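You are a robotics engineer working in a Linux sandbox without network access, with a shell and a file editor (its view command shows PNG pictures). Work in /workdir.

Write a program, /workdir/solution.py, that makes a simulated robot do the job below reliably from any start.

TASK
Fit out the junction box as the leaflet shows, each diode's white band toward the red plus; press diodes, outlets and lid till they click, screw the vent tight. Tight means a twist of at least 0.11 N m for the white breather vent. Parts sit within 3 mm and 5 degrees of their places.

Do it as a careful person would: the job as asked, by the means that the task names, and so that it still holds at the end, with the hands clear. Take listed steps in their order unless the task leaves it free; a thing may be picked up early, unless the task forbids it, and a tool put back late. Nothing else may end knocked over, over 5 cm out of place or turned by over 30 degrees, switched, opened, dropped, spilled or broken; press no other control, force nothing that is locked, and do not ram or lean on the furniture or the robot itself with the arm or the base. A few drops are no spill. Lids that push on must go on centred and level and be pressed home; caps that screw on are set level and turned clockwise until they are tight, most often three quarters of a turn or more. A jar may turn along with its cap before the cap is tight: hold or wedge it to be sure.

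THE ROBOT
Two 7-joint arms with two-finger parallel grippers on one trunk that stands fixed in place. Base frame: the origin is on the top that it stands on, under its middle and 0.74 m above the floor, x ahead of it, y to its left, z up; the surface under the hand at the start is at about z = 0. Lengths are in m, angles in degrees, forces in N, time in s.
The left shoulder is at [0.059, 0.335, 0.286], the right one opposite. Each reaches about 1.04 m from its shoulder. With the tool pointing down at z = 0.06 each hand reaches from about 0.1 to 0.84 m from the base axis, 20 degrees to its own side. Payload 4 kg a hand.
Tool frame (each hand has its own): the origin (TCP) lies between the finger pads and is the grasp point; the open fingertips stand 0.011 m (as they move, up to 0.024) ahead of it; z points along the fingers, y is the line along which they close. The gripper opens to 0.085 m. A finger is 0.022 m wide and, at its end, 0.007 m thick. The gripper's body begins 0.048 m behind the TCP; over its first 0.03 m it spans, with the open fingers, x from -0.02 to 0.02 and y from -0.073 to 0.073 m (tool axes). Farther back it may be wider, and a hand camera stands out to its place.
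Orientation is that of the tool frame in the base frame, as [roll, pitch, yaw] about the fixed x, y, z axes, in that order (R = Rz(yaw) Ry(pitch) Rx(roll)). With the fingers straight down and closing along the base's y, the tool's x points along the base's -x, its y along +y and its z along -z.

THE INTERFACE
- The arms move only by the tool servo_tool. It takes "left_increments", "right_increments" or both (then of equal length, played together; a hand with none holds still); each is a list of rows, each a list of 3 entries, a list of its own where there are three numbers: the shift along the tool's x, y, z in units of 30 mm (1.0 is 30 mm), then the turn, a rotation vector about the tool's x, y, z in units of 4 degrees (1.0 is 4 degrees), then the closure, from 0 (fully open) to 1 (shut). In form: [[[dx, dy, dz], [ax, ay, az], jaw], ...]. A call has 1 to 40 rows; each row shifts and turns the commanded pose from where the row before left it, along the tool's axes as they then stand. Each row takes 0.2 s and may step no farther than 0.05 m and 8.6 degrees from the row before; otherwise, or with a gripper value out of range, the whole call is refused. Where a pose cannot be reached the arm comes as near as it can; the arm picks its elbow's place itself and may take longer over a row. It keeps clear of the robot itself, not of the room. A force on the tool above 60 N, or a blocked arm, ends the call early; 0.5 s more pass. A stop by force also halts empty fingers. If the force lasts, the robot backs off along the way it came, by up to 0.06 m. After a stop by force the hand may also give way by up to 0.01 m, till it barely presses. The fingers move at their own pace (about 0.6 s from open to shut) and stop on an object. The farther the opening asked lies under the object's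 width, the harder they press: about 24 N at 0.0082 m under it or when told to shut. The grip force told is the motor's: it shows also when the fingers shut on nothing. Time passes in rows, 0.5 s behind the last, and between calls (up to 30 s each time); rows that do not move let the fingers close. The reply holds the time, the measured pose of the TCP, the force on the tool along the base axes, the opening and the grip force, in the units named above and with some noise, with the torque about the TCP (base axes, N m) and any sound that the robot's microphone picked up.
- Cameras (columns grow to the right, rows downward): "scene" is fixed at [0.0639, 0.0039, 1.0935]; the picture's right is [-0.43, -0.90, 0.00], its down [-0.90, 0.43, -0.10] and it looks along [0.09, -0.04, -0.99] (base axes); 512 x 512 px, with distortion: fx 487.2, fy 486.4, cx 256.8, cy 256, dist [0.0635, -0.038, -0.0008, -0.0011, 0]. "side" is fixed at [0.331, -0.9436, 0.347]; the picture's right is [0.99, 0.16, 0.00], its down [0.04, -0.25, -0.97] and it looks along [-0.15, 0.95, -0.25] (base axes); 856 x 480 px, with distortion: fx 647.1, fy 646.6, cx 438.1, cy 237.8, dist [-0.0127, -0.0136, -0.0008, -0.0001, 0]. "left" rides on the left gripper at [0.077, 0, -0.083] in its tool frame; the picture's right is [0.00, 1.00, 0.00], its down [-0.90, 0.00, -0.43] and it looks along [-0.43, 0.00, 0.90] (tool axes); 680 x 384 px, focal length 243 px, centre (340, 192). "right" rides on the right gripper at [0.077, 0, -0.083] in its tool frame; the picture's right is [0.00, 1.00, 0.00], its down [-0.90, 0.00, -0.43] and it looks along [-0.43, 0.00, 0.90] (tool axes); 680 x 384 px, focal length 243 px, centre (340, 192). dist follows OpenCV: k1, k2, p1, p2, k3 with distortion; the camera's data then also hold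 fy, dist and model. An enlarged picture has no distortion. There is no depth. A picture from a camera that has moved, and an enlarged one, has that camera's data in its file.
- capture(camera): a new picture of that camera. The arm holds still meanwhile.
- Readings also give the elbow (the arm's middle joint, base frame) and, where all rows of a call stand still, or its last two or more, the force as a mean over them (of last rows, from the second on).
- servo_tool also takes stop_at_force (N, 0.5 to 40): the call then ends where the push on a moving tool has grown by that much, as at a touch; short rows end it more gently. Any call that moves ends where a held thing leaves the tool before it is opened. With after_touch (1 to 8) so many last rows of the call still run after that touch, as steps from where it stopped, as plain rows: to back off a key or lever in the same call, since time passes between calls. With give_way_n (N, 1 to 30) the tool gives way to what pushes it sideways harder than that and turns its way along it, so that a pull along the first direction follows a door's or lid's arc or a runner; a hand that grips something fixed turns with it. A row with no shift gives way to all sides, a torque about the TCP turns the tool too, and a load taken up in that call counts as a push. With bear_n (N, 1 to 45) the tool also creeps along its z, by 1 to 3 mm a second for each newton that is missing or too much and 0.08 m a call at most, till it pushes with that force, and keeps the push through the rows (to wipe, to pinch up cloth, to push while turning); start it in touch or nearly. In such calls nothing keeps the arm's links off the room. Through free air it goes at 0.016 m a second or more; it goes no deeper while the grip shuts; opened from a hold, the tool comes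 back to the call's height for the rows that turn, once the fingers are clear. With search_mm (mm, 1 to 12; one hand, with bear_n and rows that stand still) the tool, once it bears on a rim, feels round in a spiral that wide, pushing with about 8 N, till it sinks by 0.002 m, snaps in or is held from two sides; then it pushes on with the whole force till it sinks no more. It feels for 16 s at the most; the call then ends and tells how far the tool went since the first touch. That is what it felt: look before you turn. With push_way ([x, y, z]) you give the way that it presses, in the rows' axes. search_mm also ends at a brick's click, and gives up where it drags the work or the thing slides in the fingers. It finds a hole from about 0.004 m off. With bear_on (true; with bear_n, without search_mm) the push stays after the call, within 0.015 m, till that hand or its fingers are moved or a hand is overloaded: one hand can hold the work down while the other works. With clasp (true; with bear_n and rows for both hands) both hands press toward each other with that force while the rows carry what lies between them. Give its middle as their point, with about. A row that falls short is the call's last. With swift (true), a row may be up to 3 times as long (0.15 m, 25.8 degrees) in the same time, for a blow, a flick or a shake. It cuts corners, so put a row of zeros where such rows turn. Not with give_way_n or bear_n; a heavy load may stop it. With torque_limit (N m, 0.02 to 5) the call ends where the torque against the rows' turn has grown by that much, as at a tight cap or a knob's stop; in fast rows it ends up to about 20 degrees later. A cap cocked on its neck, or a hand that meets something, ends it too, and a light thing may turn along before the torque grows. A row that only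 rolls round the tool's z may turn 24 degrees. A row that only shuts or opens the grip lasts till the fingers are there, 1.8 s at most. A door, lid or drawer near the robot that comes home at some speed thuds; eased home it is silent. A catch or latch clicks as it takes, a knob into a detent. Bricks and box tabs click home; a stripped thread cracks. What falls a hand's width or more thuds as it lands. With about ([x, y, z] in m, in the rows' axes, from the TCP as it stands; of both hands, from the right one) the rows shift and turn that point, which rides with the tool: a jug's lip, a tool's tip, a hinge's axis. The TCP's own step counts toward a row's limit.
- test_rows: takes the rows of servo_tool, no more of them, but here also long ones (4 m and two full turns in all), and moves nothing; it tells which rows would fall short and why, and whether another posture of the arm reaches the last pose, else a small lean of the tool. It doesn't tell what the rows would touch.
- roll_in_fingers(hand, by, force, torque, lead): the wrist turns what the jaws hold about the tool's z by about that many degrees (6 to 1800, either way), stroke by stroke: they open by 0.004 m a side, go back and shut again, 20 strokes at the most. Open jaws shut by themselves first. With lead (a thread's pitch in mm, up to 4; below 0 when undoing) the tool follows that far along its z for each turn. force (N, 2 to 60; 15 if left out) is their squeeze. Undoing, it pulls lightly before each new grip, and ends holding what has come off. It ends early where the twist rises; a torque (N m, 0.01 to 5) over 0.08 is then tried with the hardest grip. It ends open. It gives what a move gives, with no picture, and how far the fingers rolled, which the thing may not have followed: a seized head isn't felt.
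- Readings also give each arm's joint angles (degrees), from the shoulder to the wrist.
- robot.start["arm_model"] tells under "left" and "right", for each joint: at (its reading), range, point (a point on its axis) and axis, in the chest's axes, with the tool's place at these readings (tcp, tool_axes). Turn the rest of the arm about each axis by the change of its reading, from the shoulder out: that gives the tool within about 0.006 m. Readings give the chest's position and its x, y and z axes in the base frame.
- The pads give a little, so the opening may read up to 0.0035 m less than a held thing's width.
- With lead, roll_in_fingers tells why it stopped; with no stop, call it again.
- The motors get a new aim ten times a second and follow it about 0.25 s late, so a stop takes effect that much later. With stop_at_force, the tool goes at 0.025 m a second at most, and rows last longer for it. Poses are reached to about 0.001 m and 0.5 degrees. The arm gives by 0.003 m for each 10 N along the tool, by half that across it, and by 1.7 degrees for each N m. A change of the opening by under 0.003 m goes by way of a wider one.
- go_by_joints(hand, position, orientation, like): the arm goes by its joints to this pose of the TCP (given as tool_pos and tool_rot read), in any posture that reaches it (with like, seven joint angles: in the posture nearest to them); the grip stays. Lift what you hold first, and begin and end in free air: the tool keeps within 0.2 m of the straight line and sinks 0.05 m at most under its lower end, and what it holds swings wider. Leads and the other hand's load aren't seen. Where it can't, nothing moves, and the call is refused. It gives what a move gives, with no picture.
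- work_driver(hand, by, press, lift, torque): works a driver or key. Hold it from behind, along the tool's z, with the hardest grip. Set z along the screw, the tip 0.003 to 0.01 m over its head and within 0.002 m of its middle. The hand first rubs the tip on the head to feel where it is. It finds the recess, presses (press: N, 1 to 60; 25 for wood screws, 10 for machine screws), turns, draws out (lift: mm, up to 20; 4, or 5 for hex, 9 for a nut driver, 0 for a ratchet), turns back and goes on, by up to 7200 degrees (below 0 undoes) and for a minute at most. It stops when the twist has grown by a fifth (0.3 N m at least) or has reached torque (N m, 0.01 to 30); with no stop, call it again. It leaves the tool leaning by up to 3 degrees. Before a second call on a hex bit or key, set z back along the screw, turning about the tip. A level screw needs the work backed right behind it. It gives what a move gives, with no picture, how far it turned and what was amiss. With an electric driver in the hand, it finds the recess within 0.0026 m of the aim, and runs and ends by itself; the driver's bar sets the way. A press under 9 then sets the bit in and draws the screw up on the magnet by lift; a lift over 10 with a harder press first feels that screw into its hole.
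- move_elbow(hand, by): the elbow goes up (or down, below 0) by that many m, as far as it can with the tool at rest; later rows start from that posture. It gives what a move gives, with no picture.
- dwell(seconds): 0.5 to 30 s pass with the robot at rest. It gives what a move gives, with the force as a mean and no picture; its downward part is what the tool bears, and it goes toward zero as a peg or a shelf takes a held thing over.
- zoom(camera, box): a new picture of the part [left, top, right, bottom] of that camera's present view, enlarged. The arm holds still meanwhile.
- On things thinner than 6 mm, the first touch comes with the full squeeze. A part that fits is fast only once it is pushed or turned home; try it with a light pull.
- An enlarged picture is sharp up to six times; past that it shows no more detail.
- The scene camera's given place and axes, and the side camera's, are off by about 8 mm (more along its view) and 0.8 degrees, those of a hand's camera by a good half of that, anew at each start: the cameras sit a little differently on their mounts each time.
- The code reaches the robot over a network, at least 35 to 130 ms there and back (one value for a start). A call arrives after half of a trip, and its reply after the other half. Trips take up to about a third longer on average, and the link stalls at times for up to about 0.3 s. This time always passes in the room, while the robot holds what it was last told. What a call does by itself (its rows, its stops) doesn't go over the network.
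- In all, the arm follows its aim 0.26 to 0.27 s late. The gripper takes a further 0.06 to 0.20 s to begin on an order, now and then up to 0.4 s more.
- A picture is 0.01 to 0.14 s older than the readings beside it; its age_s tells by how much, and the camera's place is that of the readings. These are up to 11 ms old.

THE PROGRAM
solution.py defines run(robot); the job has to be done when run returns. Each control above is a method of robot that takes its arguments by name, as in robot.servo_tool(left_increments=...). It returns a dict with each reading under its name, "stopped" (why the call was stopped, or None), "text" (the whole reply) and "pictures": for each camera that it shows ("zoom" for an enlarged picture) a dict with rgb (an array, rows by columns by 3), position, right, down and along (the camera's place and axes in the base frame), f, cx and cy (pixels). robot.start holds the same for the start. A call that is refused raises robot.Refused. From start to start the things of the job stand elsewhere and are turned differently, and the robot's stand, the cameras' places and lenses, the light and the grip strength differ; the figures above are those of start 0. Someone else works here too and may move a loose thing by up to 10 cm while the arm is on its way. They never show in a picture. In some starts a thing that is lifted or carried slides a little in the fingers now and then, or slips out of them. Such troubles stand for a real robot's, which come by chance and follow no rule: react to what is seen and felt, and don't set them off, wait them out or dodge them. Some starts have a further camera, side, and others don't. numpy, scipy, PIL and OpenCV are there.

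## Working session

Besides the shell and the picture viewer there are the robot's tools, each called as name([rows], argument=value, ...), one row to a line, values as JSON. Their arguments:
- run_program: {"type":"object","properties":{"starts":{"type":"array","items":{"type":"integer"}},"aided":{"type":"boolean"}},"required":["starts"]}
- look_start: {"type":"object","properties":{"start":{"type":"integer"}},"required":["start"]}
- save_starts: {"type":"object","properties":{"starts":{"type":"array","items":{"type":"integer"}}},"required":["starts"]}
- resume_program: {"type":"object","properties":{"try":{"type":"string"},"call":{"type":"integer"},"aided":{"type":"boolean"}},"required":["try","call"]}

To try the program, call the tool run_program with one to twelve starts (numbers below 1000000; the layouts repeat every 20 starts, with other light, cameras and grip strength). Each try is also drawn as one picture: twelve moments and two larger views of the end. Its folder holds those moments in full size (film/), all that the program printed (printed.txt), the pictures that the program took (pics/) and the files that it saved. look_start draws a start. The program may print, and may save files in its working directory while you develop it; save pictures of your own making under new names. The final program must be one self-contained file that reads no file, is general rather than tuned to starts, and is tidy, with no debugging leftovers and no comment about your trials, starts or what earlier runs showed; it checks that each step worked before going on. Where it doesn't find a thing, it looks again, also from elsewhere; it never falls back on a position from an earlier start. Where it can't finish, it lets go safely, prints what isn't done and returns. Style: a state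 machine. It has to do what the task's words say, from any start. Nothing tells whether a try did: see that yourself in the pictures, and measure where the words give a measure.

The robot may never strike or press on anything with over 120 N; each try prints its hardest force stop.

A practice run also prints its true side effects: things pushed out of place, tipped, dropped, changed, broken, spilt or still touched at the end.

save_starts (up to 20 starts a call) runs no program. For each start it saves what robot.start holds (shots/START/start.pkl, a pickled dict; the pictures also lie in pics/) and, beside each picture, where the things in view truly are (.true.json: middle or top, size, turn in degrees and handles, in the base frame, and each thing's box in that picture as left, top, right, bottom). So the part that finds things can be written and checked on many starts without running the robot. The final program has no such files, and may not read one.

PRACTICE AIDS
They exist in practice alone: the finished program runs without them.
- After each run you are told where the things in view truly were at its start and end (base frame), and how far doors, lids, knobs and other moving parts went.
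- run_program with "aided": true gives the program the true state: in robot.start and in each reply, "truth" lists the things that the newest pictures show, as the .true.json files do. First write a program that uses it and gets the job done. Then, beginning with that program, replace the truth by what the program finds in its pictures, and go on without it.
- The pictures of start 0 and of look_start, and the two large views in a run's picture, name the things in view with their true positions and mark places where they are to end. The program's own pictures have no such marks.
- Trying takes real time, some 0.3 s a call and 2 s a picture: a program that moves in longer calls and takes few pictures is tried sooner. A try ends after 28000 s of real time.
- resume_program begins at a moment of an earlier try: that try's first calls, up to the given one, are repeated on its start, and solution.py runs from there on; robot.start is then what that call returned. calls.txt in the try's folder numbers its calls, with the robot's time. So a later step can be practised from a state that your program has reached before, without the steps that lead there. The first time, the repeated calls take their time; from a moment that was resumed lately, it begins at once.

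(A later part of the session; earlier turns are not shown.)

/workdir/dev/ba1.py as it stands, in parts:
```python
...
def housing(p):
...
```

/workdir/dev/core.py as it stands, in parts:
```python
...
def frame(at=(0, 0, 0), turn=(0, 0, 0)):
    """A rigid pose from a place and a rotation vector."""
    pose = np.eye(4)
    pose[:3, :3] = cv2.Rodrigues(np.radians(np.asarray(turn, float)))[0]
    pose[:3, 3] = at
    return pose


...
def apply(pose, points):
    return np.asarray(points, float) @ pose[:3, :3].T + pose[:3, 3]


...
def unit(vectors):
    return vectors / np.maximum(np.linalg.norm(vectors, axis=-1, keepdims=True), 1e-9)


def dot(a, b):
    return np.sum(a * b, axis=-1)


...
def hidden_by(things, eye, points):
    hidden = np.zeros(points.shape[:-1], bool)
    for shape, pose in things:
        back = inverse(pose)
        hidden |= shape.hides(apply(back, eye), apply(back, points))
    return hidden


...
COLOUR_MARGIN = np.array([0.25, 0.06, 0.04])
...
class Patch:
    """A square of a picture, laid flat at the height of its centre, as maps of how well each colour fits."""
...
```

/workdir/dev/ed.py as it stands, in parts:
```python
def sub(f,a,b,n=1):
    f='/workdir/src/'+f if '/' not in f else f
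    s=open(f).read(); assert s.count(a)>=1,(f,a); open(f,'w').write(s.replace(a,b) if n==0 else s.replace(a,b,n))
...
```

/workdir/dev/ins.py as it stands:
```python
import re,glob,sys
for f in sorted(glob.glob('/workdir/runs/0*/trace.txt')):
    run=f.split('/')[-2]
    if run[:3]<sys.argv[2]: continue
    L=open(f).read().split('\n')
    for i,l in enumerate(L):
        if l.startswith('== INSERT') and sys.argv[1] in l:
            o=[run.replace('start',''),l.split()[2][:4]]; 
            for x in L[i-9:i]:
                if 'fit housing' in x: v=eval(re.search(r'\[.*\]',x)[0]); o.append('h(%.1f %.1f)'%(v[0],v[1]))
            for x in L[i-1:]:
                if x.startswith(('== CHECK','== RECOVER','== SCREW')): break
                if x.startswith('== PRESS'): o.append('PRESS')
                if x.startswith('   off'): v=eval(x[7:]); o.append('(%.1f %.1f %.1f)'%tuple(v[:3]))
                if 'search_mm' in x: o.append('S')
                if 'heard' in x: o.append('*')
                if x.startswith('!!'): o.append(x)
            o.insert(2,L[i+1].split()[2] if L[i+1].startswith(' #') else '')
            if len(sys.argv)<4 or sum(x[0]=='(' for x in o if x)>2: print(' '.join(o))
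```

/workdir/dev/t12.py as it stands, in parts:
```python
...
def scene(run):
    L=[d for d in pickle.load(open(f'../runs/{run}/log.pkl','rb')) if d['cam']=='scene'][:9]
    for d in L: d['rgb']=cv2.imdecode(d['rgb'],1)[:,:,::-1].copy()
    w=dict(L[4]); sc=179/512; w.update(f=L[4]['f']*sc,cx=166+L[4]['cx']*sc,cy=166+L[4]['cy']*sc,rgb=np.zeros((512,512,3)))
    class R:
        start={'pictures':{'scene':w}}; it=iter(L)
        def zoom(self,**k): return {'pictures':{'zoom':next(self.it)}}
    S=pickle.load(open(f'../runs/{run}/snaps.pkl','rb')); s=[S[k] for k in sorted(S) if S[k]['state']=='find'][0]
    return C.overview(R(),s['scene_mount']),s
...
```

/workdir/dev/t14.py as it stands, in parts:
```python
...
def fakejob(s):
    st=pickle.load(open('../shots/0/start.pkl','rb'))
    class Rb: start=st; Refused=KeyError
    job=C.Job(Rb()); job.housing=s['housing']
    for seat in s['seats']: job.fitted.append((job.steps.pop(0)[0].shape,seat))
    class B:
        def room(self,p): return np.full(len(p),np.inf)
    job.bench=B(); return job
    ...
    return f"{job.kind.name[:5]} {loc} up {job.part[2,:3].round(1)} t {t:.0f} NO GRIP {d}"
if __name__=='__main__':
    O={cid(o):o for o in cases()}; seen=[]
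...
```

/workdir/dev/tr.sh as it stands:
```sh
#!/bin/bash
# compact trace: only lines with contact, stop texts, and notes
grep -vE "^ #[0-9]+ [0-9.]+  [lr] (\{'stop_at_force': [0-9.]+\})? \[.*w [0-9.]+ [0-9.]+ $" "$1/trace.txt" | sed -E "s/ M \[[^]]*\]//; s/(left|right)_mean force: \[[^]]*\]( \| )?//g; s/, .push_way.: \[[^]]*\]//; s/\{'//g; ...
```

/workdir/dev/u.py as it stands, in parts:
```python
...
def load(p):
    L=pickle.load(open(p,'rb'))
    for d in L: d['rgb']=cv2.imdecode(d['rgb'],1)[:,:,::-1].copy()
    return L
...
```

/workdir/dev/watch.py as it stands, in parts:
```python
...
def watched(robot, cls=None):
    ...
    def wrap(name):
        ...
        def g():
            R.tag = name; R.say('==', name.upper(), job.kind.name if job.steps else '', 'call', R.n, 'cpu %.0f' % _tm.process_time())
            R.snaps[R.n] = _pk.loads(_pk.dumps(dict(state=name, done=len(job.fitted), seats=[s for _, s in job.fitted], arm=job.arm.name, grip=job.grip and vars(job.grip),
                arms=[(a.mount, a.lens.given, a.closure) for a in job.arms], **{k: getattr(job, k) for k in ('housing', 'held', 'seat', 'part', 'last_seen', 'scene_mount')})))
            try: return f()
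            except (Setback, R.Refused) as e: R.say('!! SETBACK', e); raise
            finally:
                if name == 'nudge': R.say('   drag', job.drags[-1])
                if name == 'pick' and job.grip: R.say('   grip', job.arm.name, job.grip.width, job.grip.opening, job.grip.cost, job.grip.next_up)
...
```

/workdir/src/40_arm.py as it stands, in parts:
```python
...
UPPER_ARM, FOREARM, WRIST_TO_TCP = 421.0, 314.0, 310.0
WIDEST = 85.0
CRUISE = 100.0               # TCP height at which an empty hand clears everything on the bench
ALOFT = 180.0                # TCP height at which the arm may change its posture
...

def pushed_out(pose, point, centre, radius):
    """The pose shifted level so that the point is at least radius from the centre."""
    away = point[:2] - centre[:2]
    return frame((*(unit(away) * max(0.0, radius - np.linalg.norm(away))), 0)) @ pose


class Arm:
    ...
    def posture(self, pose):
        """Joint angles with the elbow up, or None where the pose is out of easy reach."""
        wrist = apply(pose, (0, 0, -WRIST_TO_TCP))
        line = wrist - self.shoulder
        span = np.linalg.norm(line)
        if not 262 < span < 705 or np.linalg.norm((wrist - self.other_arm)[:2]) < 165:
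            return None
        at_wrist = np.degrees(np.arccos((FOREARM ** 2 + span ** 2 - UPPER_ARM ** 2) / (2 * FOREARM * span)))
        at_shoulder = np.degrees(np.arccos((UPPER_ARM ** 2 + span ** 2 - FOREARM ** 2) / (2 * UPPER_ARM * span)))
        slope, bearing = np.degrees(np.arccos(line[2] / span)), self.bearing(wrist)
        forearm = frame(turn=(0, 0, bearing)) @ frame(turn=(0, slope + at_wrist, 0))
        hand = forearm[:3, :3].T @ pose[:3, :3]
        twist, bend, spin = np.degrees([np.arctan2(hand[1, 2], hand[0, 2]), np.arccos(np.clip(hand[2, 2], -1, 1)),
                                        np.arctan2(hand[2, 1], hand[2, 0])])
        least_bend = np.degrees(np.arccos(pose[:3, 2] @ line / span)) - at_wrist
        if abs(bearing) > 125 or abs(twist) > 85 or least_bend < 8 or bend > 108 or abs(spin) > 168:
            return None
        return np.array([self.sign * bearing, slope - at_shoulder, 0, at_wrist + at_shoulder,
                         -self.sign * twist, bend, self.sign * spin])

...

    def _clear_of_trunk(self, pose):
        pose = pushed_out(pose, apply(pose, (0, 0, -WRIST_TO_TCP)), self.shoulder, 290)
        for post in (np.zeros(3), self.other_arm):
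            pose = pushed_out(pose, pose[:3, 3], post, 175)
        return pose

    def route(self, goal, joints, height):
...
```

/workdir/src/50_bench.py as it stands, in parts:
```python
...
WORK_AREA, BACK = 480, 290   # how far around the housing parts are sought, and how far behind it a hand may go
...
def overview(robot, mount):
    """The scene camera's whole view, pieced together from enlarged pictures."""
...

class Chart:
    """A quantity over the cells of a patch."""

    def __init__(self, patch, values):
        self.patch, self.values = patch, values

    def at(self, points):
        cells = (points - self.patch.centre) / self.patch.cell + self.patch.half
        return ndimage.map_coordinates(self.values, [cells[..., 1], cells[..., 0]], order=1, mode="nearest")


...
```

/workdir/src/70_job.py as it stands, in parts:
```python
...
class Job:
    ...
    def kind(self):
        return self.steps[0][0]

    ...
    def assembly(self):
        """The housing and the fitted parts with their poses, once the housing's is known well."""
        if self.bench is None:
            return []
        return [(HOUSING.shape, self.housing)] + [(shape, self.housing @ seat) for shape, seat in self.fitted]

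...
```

View /workdir/view/a.png

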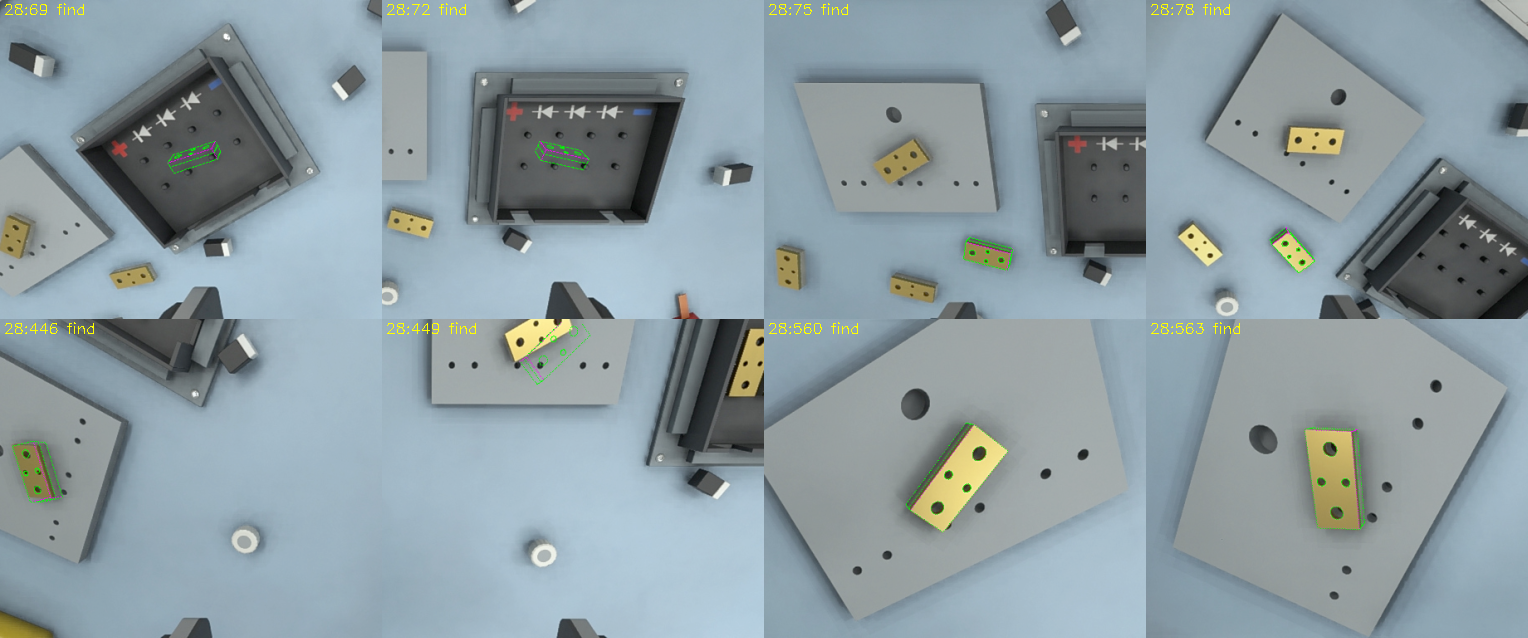

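```bash
cd /workdir; dev/tr.sh runs/022_start28 200 | grep -E "^==|!!|locate|rummage|DROP|grip|drag|left the|slip|thud" | cut -c1-150 | awk '/== (CHECK|INSERT|PRESS)/{next} {print}' | tail -42; echo; dev/tr.sh runs/022_start28 200 | sed -n '/PICK diode call 737/,/FIND diode call 756/p'; python3 - <<'E'
import pickle
L=pickle.load(open('/workdir/runs/022_start28/log.pkl','rb')); last=None
for d in L:
    b=[(t['centre'],t['tilt']) for t in (d['truth'] or []) if 'vent' in t['name']]
    if b and b!=last: print(d['n'],b); last=b
E
```

```text
== FIND lid call 942 cpu 1052
   locate lid [(0.84 [377.1 -236.0 0.0] [-0.0 -0.0 1.0])]
== PICK lid call 951 cpu 1054
   grip right 23.4 35.4 0.0 None
== CARRY lid call 961 cpu 1055
   DROPPED at [-24.73 11.92 0.0]
!! SETBACK on purpose
== RECOVER lid call 966 cpu 1055
== FIND lid call 968 cpu 1055
   locate lid [(0.2 [371.4 53.1 -0.1] [-0.01 0.01 1.0])]
   rummage #974 lid 90 [(0.84 [362.0 29.0 45.0] [-0.0 -0.04 1.0]) (0.47 [360.0 35.0 36.0] [-0.15 0.1 0.98])]
   locate lid []
   rummage #980 lid 30 [(0.88 [362.0 30.0 44.0] [0.0 0.05 1.0]) (0.88 [362.0 30.0 44.0] [0.0 0.05 1.0])]
== PICK lid call 980 cpu 1085
   grip right 23.4 35.4 50.0 [0.0 0.0 1.0]
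== SET_DOWN lid call 990 cpu 1086
== FIND lid call 997 cpu 1086
   locate lid [(0.81 [445.8 -120.5 -0.1] [0.0 0.0 1.0])]
== PICK lid call 1003 cpu 1087
   grip right 23.4 35.4 0.0 None
== CARRY lid call 1013 cpu 1087
== FIND vent call 1032 cpu 1088
   locate vent [(0.92 [239.2 181.3 0.1] [-0.0 0.0 1.0]) (0.46 [237.7 182.2 19.0] [0.02 0.01 -1.0])]
== PICK vent call 1050 cpu 1092
   grip right 21.7 33.7 0.0 None
== CARRY vent call 1060 cpu 1093
 #1062 2285.3  r  [362.5 38.4 96.2] F [0.3 0.5 0.1] w 0.0 23.7 stopped in row 10 : the held thing left the tool; the commanded pose is now the measure
!! SETBACK stopped in row 10 : the held thing left the tool; the commanded pose is now the measured one
== RECOVER vent call 1062 cpu 1093
== FIND vent call 1064 cpu 1093
   locate vent [(0.09 [330.4 -54.8 -0.0] [-0.01 -0.0 1.0]) (0.05 [439.3 -52.7 0.0] [-0.0 0.0 1.0])]
   rummage #1070 vent 90 [(0.34 [352.0 -10.0 43.0] [-0.72 -0.58 0.39]) (0.32 [352.0 5.0 42.0] [0.45 0.8 0.39])]
   locate vent []
   rummage #1076 vent 30 [(0.27 [348.0 7.0 35.0] [0.6 0.4 0.69]) (0.24 [352.0 5.0 44.0] [-0.9 -0.33 0.29])]
   locate vent []
   rummage #1082 vent 30 [(0.24 [349.0 56.0 33.0] [-0.37 0.6 0.71]) (0.21 [351.0 55.0 37.0] [-0.65 -0.55 0.52])]
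   locate vent []
   rummage #1088 vent 30 [(0.23 [422.0 22.0 53.0] [0.62 0.61 0.5]) (0.21 [418.0 21.0 54.0] [0.52 0.46 0.72])]
   locate vent []
   rummage #1094 vent 30 [(0.3 [422.0 35.0 41.0] [0.58 0.63 0.51]) (0.24 [422.0 32.0 41.0] [-0.73 -0.47 0.5])]
   locate vent [(0.19 [350.6 148.7 10.9] [1.0 -0.0 0.04]) (0.12 [368.8 148.4 -0.0] [0.01 0.0 1.0])]
   rummage #1100 vent 90 [(0.34 [404.0 40.0 41.0] [0.2 0.8 0.56]) (0.3 [400.0 25.0 57.0] [0.76 0.39 0.52])]

== PICK diode call 737 cpu 976
 #739 1779.3  l  [294.7 47.7 94.6] F [0.6 0.7 -1.4] w 19.9 0.0 
   fit diode [-0.02 0.33 -0.01 0.43 -0.11 0.06] 0.92
   fit diode [0.05 0.36 -0.02 0.45 -0.09 0.09] 0.92
   fit diode [0.07 -0.6 0.02 -0.2 0.02 0.07] 0.93
 #745 1784.8  l  [295.8 48.8 39.7] F [-0.3 -0.1 0.9] w 13.9 32.0 
   fit diode [-0.4 -0.06 -0.02 -0.2 0.01 -0.26] 0.92
   grip left 14 20 45.5 None
== CARRY diode call 747 cpu 977
!! SETBACK a pose is out of reach
== RECOVER diode call 747 cpu 977
 #748 1787.3  l  [296.5 48.3 51.8] F [0.1 0.0 -0.2] w 13.9 32.0 
== SET_DOWN diode call 749 cpu 977
 #751 1791.8  l  [232.5 21.8 71.0] F [-0.3 0.7 -0.3] w 13.9 32.3 
   fit diode [0.0 -0.01 -0.02 0.24 -0.07 0.0] 0.93
 #754 1795.9  l saf: 4} [231.6 20.8 39.9] F [0.5 0.0 -0.6] w 13.9 32.0 stopped in row 7 : TOUCH
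 #755 1797.2  l  [231.7 20.1 39.5] F [0.2 -0.8 0.7] w 22.3 0.1 
== FIND diode call 756 cpu 977
7 [([0.239, 0.181, 0.01], 0)]
1060 [([0.239, 0.181, 0.022], 1)]
1067 [([0.215, 0.119, 0.01], 180)]
```

```bash
cd /workdir; dev/tr.sh runs/022_start31 330 | sed -n '/FIND lid/,/INSERT lid/p' | grep -v "   fit" | head -60; python3 dev/ins.py outlet 022
```

```text
== FIND lid call 649 cpu 307
 #651 1056.3  l  [190.1 649.0 230.4] F [0.9 0.3 0.3] w 59.7 0.1 
 #652 1057.2 move_elbow l by: 0.3} [190.2 648.8 230.5] F [-0.1 -0.1 0.5] w 59.7 0.0 left hand out of reach approached as far as the arm can: row 1
 #663 1064.1  r  [341.7 -286.5 211.8] F [-0.2 -0.4 -0.5] w 85.0 0.0 
 #666 1067.0  r  [513.6 -377.7 212.9] F [0.5 -0.1 0.4] w 85.0 0.1 
   locate lid [(0.83 [464.3 -274.3 0.5] [0.0 -0.0 1.0])]
== PICK lid call 667 cpu 310
 #669 1070.5  r  [464.5 -275.5 88.0] F [-0.3 0.5 -0.9] w 35.7 0.0 
 #675 1076.7  r  [464.6 -274.9 36.9] F [0.1 0.4 -1.0] w 22.9 39.6 
   grip right 23.4 35.4 0.0 None
== CARRY lid call 677 cpu 311
 #679 1082.2  r  [392.3 62.0 81.9] F [-0.2 -0.4 -1.2] w 22.9 39.3 
 #680 1083.6  r  [392.5 62.1 82.1] F [-0.3 0.4 -0.3] w 85.3 0.0 
 #682 1086.6  r  [392.5 62.0 102.2] F [0.5 0.3 -0.8] w 0.0 31.9 
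   DROPPED at [20.52 61.51 0.0]
!! SETBACK on purpose
== RECOVER lid call 682 cpu 311
 #683 1087.6  r  [392.5 62.0 102.2] F [0.2 0.3 -0.3] w 0.0 31.7 
 #684 1088.6  r  [392.5 62.0 102.1] F [-0.6 0.5 0.5] w 0.0 32.2 
== FIND lid call 684 cpu 311
 #686 1092.2  r  [307.3 128.9 219.7] F [-0.4 -0.2 0.3] w 84.7 0.1 
 #689 1095.3  r  [312.2 -79.7 222.9] F [-1.3 -0.1 0.8] w 84.7 0.1 
   locate lid [(0.21 [381.4 -14.4 -0.0] [-0.0 -0.0 1.0])]
   rummage #690 lid 90 [(1.0 [393.0 62.0 44.0] [0.03 0.08 1.0]) (0.99 [393.0 62.0 44.0] [0.03 0.08 1.0])]
 #692 1123.5  r  [326.3 -29.3 211.5] F [1.0 0.0 0.9] w 85.0 0.2 
 #695 1126.4  r  [320.4 164.3 209.7] F [-0.1 -0.2 0.6] w 85.2 0.1 
   locate lid [(0.12 [387.1 74.4 -0.0] [0.0 0.0 1.0])]
   rummage #696 lid 30 [(1.03 [392.0 63.0 43.0] [0.03 0.08 1.0]) (1.03 [392.0 63.0 43.0] [0.03 0.08 1.0])]
== PICK lid call 696 cpu 355
 #698 1148.1  r  [393.8 64.1 125.2] F [0.0 -0.7 0.3] w 35.3 0.2 
 #704 1154.4  r  [392.5 65.0 67.4] F [-0.4 0.4 0.4] w 22.8 39.6 
   grip right 23.4 35.4 50.0 [0.0 0.0 1.0]
== SET_DOWN lid call 706 cpu 356
 #708 1159.7  r  [324.5 -179.8 66.2] F [-0.1 0.3 -0.9] w 22.8 39.9 
 #711 1163.9  r saf: 4} [325.0 -179.7 35.6] F [0.2 -0.1 2.2] w 22.8 39.7 stopped in row 6 : TOUCH
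 #712 1165.1  r  [325.0 -179.8 35.6] F [0.6 -0.1 0.6] w 31.5 0.1 
== FIND lid call 713 cpu 356
 #715 1169.7  r  [223.1 -226.6 211.4] F [0.8 0.2 -0.8] w 85.2 0.1 
 #718 1173.1  r  [312.0 -55.0 212.4] F [-0.2 -0.8 0.6] w 85.2 0.0 
   locate lid [(0.84 [324.9 -180.1 0.4] [-0.0 0.0 1.0])]
== PICK lid call 719 cpu 357
 #721 1177.6  r  [325.7 -179.8 89.9] F [0.8 -0.1 0.4] w 35.2 0.0 
 #727 1183.5  r  [325.3 -179.6 34.9] F [0.5 -0.3 2.4] w 22.7 39.7 
   grip right 23.4 35.4 0.0 None
== CARRY lid call 729 cpu 358
 #731 1191.3  r  [380.7 19.5 80.1] F [0.0 -0.4 -0.9] w 22.7 39.7 
   off [0.59 -0.21 8.24 -0.23 -0.1 -0.07]
   off [-0.81 -0.04 9.45 0.37 -0.1 -0.07]
   off [0.79 -0.61 8.54 -0.23 -0.1 -0.07]
   off [-0.11 0.76 8.34 -0.13 -0.1 -0.07]
== INSERT lid call 737 cpu 358
022_25 red r h(-0.1 -0.2) (0.4 0.2 22.7) (0.6 0.1 6.9) PRESS *
022_25 blue l h(0.3 0.2) (0.6 -0.1 22.2) (0.9 -0.5 6.9) PRESS *
022_27 red l h(-0.1 -0.2) (-0.1 -0.1 22.3) (-0.0 0.3 5.1) PRESS *
022_27 blue l h(0.6 -0.2) (-0.2 -0.3 21.9) (0.5 -1.1 19.3) S (-0.6 1.1 7.0) PRESS *
022_28 red l h(0.5 0.4) (0.1 0.4 22.3) (0.6 0.5 18.9) S (-0.1 -1.0 7.7) PRESS *
022_28 blue l h(-0.1 -0.2) (0.1 0.3 23.4) (0.3 0.6 11.9) PRESS *
022_31 red r h(0.4 0.2) (-0.2 -0.3 22.3) (0.1 -0.3 7.4) PRESS *
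022_31 blue l h(0.1 -0.1) (-0.1 0.2 21.1) (-0.3 -0.2 6.6) PRESS *
022_32 red r h(-0.9 0.3) (0.2 -0.0 23.1) (0.5 -0.1 18.3) S (-0.2 0.2 6.9) PRESS *
022_32 blue l h(0.7 -0.3) (0.4 -0.4 22.5) (0.7 0.5 18.8) S (-0.2 -0.0 8.0) PRESS *
022_35 red r h(-0.1 0.4) (0.2 -0.1 23.2) (-0.4 0.0 7.8) PRESS *
022_35 blue l h(0.3 -0.1) (0.4 -0.0 23.1) (-0.3 -0.1 5.4) PRESS *
```

```bash
cd /workdir; cat runs/022_start31/printed.txt; grep -n -B12 -A3 "finds no way" runs/022_start31/trace.txt | cut -c1-420 | grep -v "   fit" | head -70; grep -l "finds no way" runs/0[12]*/trace.txt
```

```text
drop terminal block
carry: on purpose
carry: the diode has slid in the fingers
drop red outlet
carry: on purpose
carry: stopped in row 17 (left hand): the held thing left the tool; the commanded pose is now the measured one
drop lid
carry: on purpose
pick: the arm finds no way to a pose
pick: the arm finds no way to a pose
pick: the arm finds no way to a pose
drop vent
carry: on purpose
All parts are fitted.
real 2274 s
729-   locate vent [(0.9, [225.3, 378.6, 0.4], [-0.0, 0.0, 1.0]), (0.42, [223.0, 377.9, 18.9], [0.0, -0.02, -1.0])]
730-== PICK vent call 760 cpu 364
731- #761 right hand would fall short: row 7, 8 (row 7: joint 4 at its end (1 is at the shoulder); short by 0.012 m and 5.0 degrees; another posture of the arm reaches the last pose) [-30.9, 11.8, 44.3, 111.6, -9.4, 60.4, -51.4] [58.5, 67.6, -40.5, 38.3, 37.4, 82.3, 97.8]
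732- #762 1233.3  r  [303.9, 306.5, 181.3] F [0.3, -0.1, -0.8] M [-0.01, 0.0, -0.01] w 33.4 0.1 
733- #763 1234.3  r  [304.3, 306.0, 179.9] F [-0.3, -0.1, 0.2] M [-0.02, 0.01, 0.03] w 33.4 0.1 
734- #764 1236.0 move_elbow r {'by': 0.3} [304.8, 305.7, 179.7] F [-0.1, 0.2, 0.1] M [0.02, -0.01, -0.01] w 33.4 0.1 right hand out of reach, approached as far as the arm can: row 1
735- #765 right hand would fall short: row 7, 8 (row 7: joint 4 at its end (1 is at the shoulder); short by 0.019 m and 7.0 degrees; another posture of the arm reaches the last pose) [-30.9, 11.8, 44.3, 111.6, -9.4, 60.4, -51.4] [65.0, 62.4, -18.2, 27.8, 15.9, 91.4, 106.9]
736- #766 1239.6  r  [279.0, 329.5, 178.5] F [-0.4, -0.7, 0.4] M [0.01, -0.01, -0.02] w 33.4 0.1 
737- #767 1240.6  r  [279.2, 329.4, 181.0] F [0.0, -0.5, -0.5] M [-0.01, 0.0, 0.03] w 33.4 0.0 
738- #768 1241.6  r  [284.7, 329.6, 179.9] F [0.1, 0.4, 0.0] M [-0.02, 0.01, 0.01] w 33.4 0.1 
739- #769 1242.5 move_elbow r {'by': 0.3} [284.6, 329.6, 179.9] F [-1.3, 0.2, -0.3] M [0.02, 0.01, -0.01] w 33.4 0.1 right hand out of reach, approached as far as the arm can: row 1
740- #770 right hand would fall short: row 5, 6, 7 (row 5: joint 4 at its end (1 is at the shoulder); short by 0.017 m and 7.0 degrees; another posture of the arm reaches the last pose) [-30.9, 11.8, 44.3, 111.6, -9.4, 60.4, -51.4] [70.1, 65.4, -6.7, 19.8, 6.1, 94.6, 17.2]
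741:!! SETBACK the arm finds no way to a pose
742-   grip right 21.7 33.7 62.0 [0.0, 0.0, 1.0]
743-== RECOVER vent call 770 cpu 367
744- #771 1243.6  r  [284.6, 329.6, 179.9] F [-0.4, -0.6, 0.3] M [0.0, 0.01, 0.0] w 33.4 0.1 left_mean force: [0.14, 0.02, 0.31] | right_mean force: [-0.03, -0.02, 0.03]
--
748-   locate vent [(0.92, [225.5, 378.5, 0.5], [0.0, 0.0, 1.0]), (0.4, [235.2, 376.4, 10.9], [1.0, -0.0, -0.01])]
749-== PICK vent call 777 cpu 368
750- #778 right hand would fall short: row 25, 28, 31 (row 25: joint 4 at its end (1 is at the shoulder); short by 0.005 m and 8.0 degrees; another posture of the arm reaches the last pose) [-30.9, 11.8, 44.3, 111.6, -9.4, 60.4, -51.4] [62.6, 65.3, -23.2, 37.7, 21.3, 79.9, 103.1]
751- #779 1255.7  r  [305.1, 305.0, 181.0] F [0.0, 0.0, -0.2] M [-0.02, 0.03, 0.0] w 33.5 0.2 
752- #780 1256.7  r  [305.3, 308.1, 179.5] F [0.0, 0.5, -0.6] M [0.01, -0.01, -0.02] w 33.5 0.0 
753- #781 1257.9 move_elbow r {'by': 0.3} [305.3, 308.1, 179.7] F [0.2, 0.1, -0.1] M [0.01, 0.01, 0.0] w 33.5 0.1 right hand out of reach, approached as far as the arm can: row 1
754- #782 right hand would fall short: row 23, 26, 29 (row 23: joint 4 at its end (1 is at the shoulder); short by 0.006 m and 8.0 degrees; another posture of the arm reaches the last pose) [-30.9, 11.8, 44.3, 111.6, -9.4, 60.4, -51.4] [65.8, 62.4, -14.2, 27.2, 12.4, 91.3, 107.8]
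755- #783 1261.6  r  [284.9, 301.7, 178.4] F [-0.7, 0.1, 0.6] M [0.03, 0.0, -0.02] w 33.5 0.1 
756- #784 1262.6  r  [284.9, 301.2, 181.2] F [0.9, -0.3, 0.5] M [-0.01, 0.03, -0.03] w 33.5 0.0 
757- #785 1263.6  r  [285.1, 301.9, 179.6] F [0.4, 0.2, 0.1] M [-0.01, 0.0, -0.04] w 33.5 0.0 
758- #786 1264.5 move_elbow r {'by': 0.3} [285.1, 301.9, 179.9] F [0.8, 0.3, 0.6] M [-0.01, 0.02, -0.02] w 33.5 0.2 right hand out of reach, approached as far as the arm can: row 1
759- #787 right hand would fall short: row 16, 18, 20 (row 16: joint 4 at its end (1 is at the shoulder); short by 0.008 m and 8.0 degrees; another posture of the arm reaches the last pose) [-30.9, 11.8, 44.3, 111.6, -9.4, 60.4, -51.4] [70.5, 58.1, 0.7, 35.4, -0.7, 86.6, 19.9]
760:!! SETBACK the arm finds no way to a pose
761-   grip right 21.7 33.7 62.0 [0.0, 0.0, 1.0]
762-== RECOVER vent call 787 cpu 372
763- #788 1265.5  r  [285.1, 301.9, 179.8] F [-0.9, -0.2, -0.1] M [0.05, 0.04, -0.01] w 33.5 0.0 left_mean force: [0.25, -0.04, 0.11] | right_mean force: [0.01, 0.43, 0.23]
--
767-   locate vent [(0.93, [225.2, 378.4, 0.5], [-0.01, 0.0, 1.0]), (0.42, [222.9, 377.8, 18.8], [0.0, 0.01, -1.0])]
768-== PICK vent call 794 cpu 373
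769- #795 right hand would fall short: row 8, 9 (row 8: joint 4 at its end (1 is at the shoulder); short by 0.014 m and 7.0 degrees; another posture of the arm reaches the last pose) [-30.9, 11.8, 44.3, 111.6, -9.4, 60.4, -51.4] [64.2, 64.5, -16.7, 38.1, 15.3, 78.7, 105.5]
770- #796 1278.4  r  [305.2, 308.3, 181.5] F [-0.4, -0.9, -0.2] M [0.0, -0.05, 0.03] w 33.9 0.0 
771- #797 1279.4  r  [305.8, 308.9, 179.9] F [-0.5, 0.4, 0.3] M [0.03, 0.02, 0.0] w 33.9 0.0 
772- #798 1280.3 move_elbow r {'by': 0.3} [305.7, 308.9, 179.9] F [0.2, -0.4, 0.0] M [0.02, 0.01, -0.01] w 33.9 0.1 right hand out of reach, approached as far as the arm can: row 1
773- #799 right hand would fall short: row 7, 8, 9 (row 7: joint 4 at its end (1 is at the shoulder); short by 0.007 m and 3.0 degrees; another posture of the arm reaches the last pose) [-30.9, 11.8, 44.3, 111.6, -9.4, 60.4, -51.4] [65.4, 62.5, -16.9, 27.3, 15.0, 91.1, 107.0]
774- #800 1284.0  r  [284.3, 300.0, 179.1] F [-0.4, 0.0, 0.0] M [0.0, -0.05, -0.03] w 33.9 0.0 
775- #801 1285.0  r  [284.1, 299.4, 179.7] F [0.2, 0.2, -0.1] M [0.0, 0.01, 0.0] w 33.9 0.1 
776- #802 1286.0  r  [284.1, 299.4, 179.6] F [0.2, -0.6, -0.1] M [-0.02, 0.03, 0.0] w 33.9 0.1 
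777- #803 1286.9 move_elbow r {'by': 0.3} [284.1, 299.4, 179.7] F [0.5, -0.3, 0.6] M [0.0, 0.05, -0.03] w 33.9 0.0 right hand out of reach, approached as far as the arm can: row 1
778- #804 right hand would fall short: row 4, 5 (row 4: joint 4 at its end (1 is at the shoulder); short by 0.006 m and 1.0 degrees; another posture of the arm reaches the last pose) [-30.9, 11.8, 44.3, 111.6, -9.4, 60.4, -51.4] [69.0, 57.3, -4.2, 37.4, 3.3, 85.2, 18.5]
779:!! SETBACK the arm finds no way to a pose
780-   grip right 21.7 33.7 62.0 [0.0, 0.0, 1.0]
781-== RECOVER vent call 804 cpu 378
782- #805 1288.0  r  [284.1, 299.4, 179.6] F [0.4, 0.0, -0.2] M [0.0, 0.02, -0.01] w 33.9 0.1 left_mean force: [0.01, -0.06, 0.07] | right_mean force: [0.11, -0.06, 0.04]
runs/010_start29/trace.txt
runs/015_start1/trace.txt
runs/015_start18/trace.txt
runs/015_start5/trace.txt
runs/015_start8/trace.txt
runs/019_start1/trace.txt
runs/020_start14/trace.txt
runs/020_start15/trace.txt
runs/020_start17/trace.txt
runs/020_start19/trace.txt
runs/020_start2/trace.txt
runs/020_start3/trace.txt
runs/020_start8/trace.txt
runs/022_start31/trace.txt
```

```bash
cd /workdir; cat > /tmp/e.py <<'E'
from ed import *
sub('40_arm.py','''def pushed_out(pose, point, centre, radius):
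    """The pose shifted level so that the point is at least radius from the centre."""
    away = point[:2] - centre[:2]
    return frame((*(unit(away) * max(0.0, radius - np.linalg.norm(away))), 0)) @ pose
''','''def kept_at(pose, point, centre, least, most=np.inf):
    """The pose shifted level so that the point is at least, and at most, that far from the centre."""
    away = point[:2] - centre[:2]
    return frame((*(unit(away) * np.clip(np.linalg.norm(away), least, most) - away), 0)) @ pose
''')
sub('40_arm.py','''    def _clear_of_trunk(self, pose):
        pose = pushed_out(pose, apply(pose, (0, 0, -WRIST_TO_TCP)), self.shoulder, 290)
        for post in (np.zeros(3), self.other_arm):
            pose = pushed_out(pose, pose[:3, 3], post, 175)
        return pose
''','''    def _within_reach(self, pose):
        wrist = apply(pose, (0, 0, -WRIST_TO_TCP))
        pose = kept_at(pose, wrist, self.shoulder, 290, np.sqrt(REACH ** 2 - (wrist - self.shoulder)[2] ** 2))
        for post in (np.zeros(3), self.other_arm):
            pose = kept_at(pose, pose[:3, 3], post, 175)
        return pose
''')
sub('40_arm.py','_clear_of_trunk','_within_reach',0)
sub('40_arm.py','262 < span < 705','262 < span < REACH')
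sub('40_arm.py','WIDEST = 85.0\n','REACH = 705.0                # how far from the shoulder the wrist goes with ease\nWIDEST = 85.0\n')
sub('50_bench.py','''class Chart:''','''def arrivals(before, after, centre, known):
    """Places where the later picture shows a thing that the earlier did not, other than the known shapes."""
    old, new = (Patch(picture, centre, WORK_AREA, 2) for picture in (before, after))
    change = new.tints - old.tints
    change = (change - cv2.blur(change, (70, 70))) / COLOUR_MARGIN
    changed = (dot(change, change) > 4) & (new.maps["bench"] < 0.3) & new.seen
    changed[changed] = ~hidden_by(known, after.eye, new.points[changed])
    labels, count = ndimage.label(ndimage.binary_opening(changed, iterations=2))
    places = [new.points[labels == label].mean(axis=0) for label in range(1, count + 1)]
    return sorted(places, key=lambda place: np.linalg.norm(place - centre))


class Chart:''')
E
PYTHONPATH=/workdir/dev python3 /tmp/e.py; dev/build.sh dev/trace.py dev/watch.py; cd dev; cat > t17.py <<'E'
from t14 import *
def scenes(run):
    L=[d for d in pickle.load(open(f'../runs/{run}/log.pkl','rb')) if d['cam']=='scene']
    S=pickle.load(open(f'../runs/{run}/snaps.pkl','rb'))
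    for i in range(0,len(L)-8,9):
        T=L[i:i+9]
        for d in T: d['rgb']=cv2.imdecode(d['rgb'],1)[:,:,::-1].copy()
        w=dict(T[4]); sc=179/512; w.update(f=T[4]['f']*sc,cx=166+T[4]['cx']*sc,cy=166+T[4]['cy']*sc,rgb=np.zeros((512,512,3)))
        class R:
            start={'pictures':{'scene':w}}; it=iter(T)
            def zoom(self,**k): return {'pictures':{'zoom':next(self.it)}}
        ks=[k for k in sorted(S) if S[k]['state']=='find']; k=max([k for k in ks if k<=T[0]['n']] or ks[:1])
        yield C.overview(R(),S[k]['scene_mount']),S[k],T[0]['n'],[t for d in T for t in d['truth'] or []]
if __name__=='__main__':
  for run in sys.argv[1:]:
    first=None
    for p,s,n,truth in scenes(run):
        if first is None: first,t0=p,truth; continue
        job=fakejob(s); t=time.process_time()
        A=C.arrivals(first,p,job.housing[:3,3]+5*C.Z,job.assembly()); t=time.process_time()-t
        moved={(t['name'][-12:],)+tuple(round(1000*c) for c in t['centre']) for t in truth if 'centre' in t and not any('centre' in u and np.linalg.norm(np.subtract(t['centre'],u['centre']))<0.005 for u in t0) and np.linalg.norm(np.array(t['centre'][:2])*1000-job.housing[:2,3])>75}
        print(run,n,job.kind.name,'%.1f'%t,[a[:2].round().tolist() for a in A],moved,flush=True)
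E
OMP_NUM_THREADS=1 timeout 550 python3 t17.py 022_start28 022_start31 022_start25 022_start27 022_start32 022_start35 022_start39 020_start4 020_start8 020_start14 020_start15 020_start17
```

```text
022_start28 109 terminal block 0.3 [[408.0, 212.0], [165.0, 429.0], [32.0, 403.0]] {('rminal block', 402, 208, 17)}
022_start28 176 terminal block 0.3 [[407.0, 212.0]] {('rminal block', 402, 208, 17)}
022_start28 393 terminal block 0.3 [[408.0, 212.0]] {('rminal block', 402, 208, 17)}
022_start28 693 diode 0.3 [[168.0, 423.0]] set()
022_start28 901 blue outlet 0.3 [[148.0, -373.0], [75.0, -345.0]] set()
022_start28 1036 vent 0.3 [] set()
022_start31 149 terminal block 0.3 [[280.0, 440.0], [160.0, -359.0], [202.0, -387.0], [123.0, -348.0], [330.0, 475.0]] set()
022_start31 581 blue outlet 0.3 [[275.0, 437.0], [337.0, 472.0], [303.0, 495.0]] set()
022_start31 653 lid 0.3 [[295.0, 441.0], [277.0, 438.0], [337.0, 474.0], [298.0, 496.0]] set()
022_start31 746 vent 0.3 [[295.0, 441.0], [277.0, 438.0], [337.0, 474.0], [297.0, 496.0]] set()
022_start25 173 terminal block 0.3 [[-50.0, -514.0]] set()
022_start25 266 terminal block 0.3 [] set()
022_start25 486 diode 0.3 [[471.0, -48.0]] {('bypass diode', 473, -46, 7)}
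022_start25 665 blue outlet 0.3 [[-19.0, -437.0]] set()
022_start27 210 diode 0.3 [[91.0, -502.0], [-18.0, -539.0]] set()
022_start27 361 red outlet 0.3 [[83.0, -502.0], [-22.0, -539.0]] set()
022_start27 495 lid 0.3 [] set()
022_start27 593 vent 0.3 [[195.0, -88.0], [77.0, -503.0], [-27.0, -553.0]] {('reather vent', 194, -87, 10)}
022_start27 623 vent 0.3 [[252.0, -99.0], [77.0, -503.0], [-27.0, -550.0]] {('reather vent', 252, -98, 10)}
022_start32 185 terminal block 0.3 [] set()
022_start32 276 diode 0.3 [] set()
022_start32 467 blue outlet 0.3 [[134.0, -428.0]] set()
022_start32 552 lid 0.3 [[134.0, -428.0]] set()
022_start35 209 terminal block 0.3 [[172.0, -457.0], [23.0, -432.0]] set()
022_start35 355 diode 0.3 [[158.0, -192.0], [175.0, -452.0], [22.0, -436.0]] {('bypass diode', 157, -196, 7)}
022_start35 569 blue outlet 0.3 [[172.0, -456.0], [26.0, -428.0]] set()
022_start35 754 vent 0.3 [[508.0, 313.0], [171.0, -462.0], [508.0, 350.0], [498.0, 379.0], [23.0, -428.0]] set()
022_start39 130 terminal block 0.3 [] set()
022_start39 353 terminal block 0.3 [] set()
020_start4 167 terminal block 0.3 [[287.0, 0.0], [195.0, 392.0], [52.0, 397.0]] {('rminal block', 284, 1, 5)}
020_start8 123 terminal block 0.3 [[414.0, 238.0], [123.0, 292.0], [261.0, 430.0], [240.0, 445.0], [214.0, 476.0]] {('rminal block', 407, 237, 17)}
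020_start8 161 terminal block 0.3 [[414.0, 239.0], [139.0, 295.0], [248.0, 440.0], [230.0, 491.0]] {('rminal block', 407, 237, 17)}
020_start8 294 diode 0.3 [[342.0, -113.0], [287.0, 424.0], [218.0, 474.0]] {('bypass diode', 345, -114, 7)}
020_start8 454 red outlet 0.3 [[304.0, 78.0], [118.0, 291.0], [81.0, 301.0], [267.0, 427.0], [215.0, 473.0]] {('cable outlet', 318, 78, 38)}
020_start14 192 diode 0.3 [[253.0, -17.0], [187.0, -505.0], [212.0, -544.0], [102.0, -498.0], [24.0, -469.0]] {('bypass diode', 248, -19, 7)}
020_start14 375 blue outlet 0.3 [[272.0, -55.0], [209.0, -543.0], [101.0, -498.0], [25.0, -472.0]] {('cable outlet', 271, -55, 10)}
020_start14 443 lid 0.3 [[452.0, -184.0], [409.0, -89.0], [137.0, -392.0], [158.0, -531.0]] set()
020_start15 143 terminal block 0.3 [[309.0, 130.0], [225.0, -488.0], [157.0, -458.0], [224.0, -520.0], [54.0, -519.0], [86.0, -554.0]] {('rminal block', 305, 130, 5)}
020_start15 218 diode 0.3 [[227.0, -487.0], [156.0, -459.0], [229.0, -521.0], [55.0, -520.0]] set()
020_start15 293 diode 0.3 [[246.0, -487.0], [54.0, -520.0]] set()
020_start15 359 diode 0.3 [[244.0, -488.0], [54.0, -520.0]] set()
020_start15 443 diode 0.3 [[289.0, 102.0], [227.0, -488.0], [155.0, -462.0], [233.0, -520.0], [54.0, -520.0]] {('bypass diode', 303, 62, 11), ('rminal block', 293, 98, 9), ('bypass diode', 256, 110, 17), ('rminal block', 317, 89, 9), ('bypass diode', 282, 57, 13), ('rminal block', 268, 106, 9), ('rminal block', 244, 115, 9)}
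020_start15 722 diode 0.3 [[289.0, 102.0], [227.0, -487.0], [156.0, -459.0], [233.0, -520.0], [570.0, 346.0], [614.0, 338.0], [629.0, 346.0], [596.0, 367.0], [738.0, 305.0], [83.0, -516.0], [636.0, 383.0], [651.0, 380.0], [675.0, 367.0], [54.0, -520.0], [90.0, -552.0], [716.0, 392.0]] {('bypass diode', 303, 62, 11), ('rminal block', 293, 98, 9), ('bypass diode', 256, 110, 17), ('rminal block', 317, 89, 9), ('bypass diode', 282, 57, 13), ('rminal block', 268, 106, 9), ('rminal block', 244, 115, 9)}
020_start15 1007 diode 0.4 [[289.0, 102.0], [228.0, -487.0], [157.0, -459.0], [228.0, -520.0], [570.0, 344.0], [614.0, 338.0], [625.0, 348.0], [596.0, 367.0], [738.0, 306.0], [643.0, 382.0], [675.0, 367.0], [54.0, -520.0], [716.0, 392.0]] {('bypass diode', 303, 62, 11), ('rminal block', 293, 98, 9), ('bypass diode', 256, 110, 17), ('rminal block', 317, 89, 9), ('bypass diode', 282, 57, 13), ('rminal block', 268, 106, 9), ('rminal block', 244, 115, 9)}
020_start15 1301 diode 0.3 [[289.0, 102.0], [231.0, -488.0], [156.0, -460.0], [570.0, 344.0], [614.0, 338.0], [596.0, 367.0], [738.0, 306.0], [643.0, 382.0], [675.0, 367.0], [54.0, -520.0], [716.0, 392.0]] {('bypass diode', 303, 62, 11), ('rminal block', 293, 98, 9), ('bypass diode', 256, 110, 17), ('rminal block', 317, 89, 9), ('bypass diode', 282, 57, 13), ('rminal block', 268, 106, 9), ('rminal block', 244, 115, 9)}
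020_start15 1574 diode 0.3 [[289.0, 102.0], [264.0, -488.0], [571.0, 346.0], [614.0, 338.0], [625.0, 347.0], [597.0, 369.0], [738.0, 307.0], [644.0, 381.0], [676.0, 366.0], [54.0, -520.0], [717.0, 392.0]] {('bypass diode', 303, 62, 11), ('rminal block', 293, 98, 9), ('bypass diode', 256, 110, 17), ('rminal block', 317, 89, 9), ('bypass diode', 282, 57, 13), ('rminal block', 268, 106, 9), ('rminal block', 244, 115, 9)}
020_start15 1892 diode 0.3 [[289.0, 102.0], [239.0, -487.0], [257.0, -520.0], [571.0, 345.0], [614.0, 338.0], [625.0, 347.0], [597.0, 369.0], [739.0, 307.0], [645.0, 382.0], [676.0, 366.0], [54.0, -520.0], [717.0, 392.0]] {('bypass diode', 303, 62, 11), ('rminal block', 293, 98, 9), ('bypass diode', 256, 110, 17), ('rminal block', 317, 89, 9), ('bypass diode', 282, 57, 13), ('rminal block', 268, 106, 9), ('rminal block', 244, 115, 9)}
020_start17 186 diode 0.3 [[138.0, 381.0]] set()
020_start17 223 diode 0.3 [[234.0, 38.0], [138.0, 381.0]] {('bypass diode', 232, 41, 7)}
020_start17 336 diode 0.3 [[158.0, 64.0], [138.0, 381.0]] {('bypass diode', 156, 66, 7)}
020_start17 447 diode 0.3 [[137.0, 379.0]] set()
020_start17 719 diode 0.3 [[149.0, -502.0], [13.0, -467.0]] set()
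```

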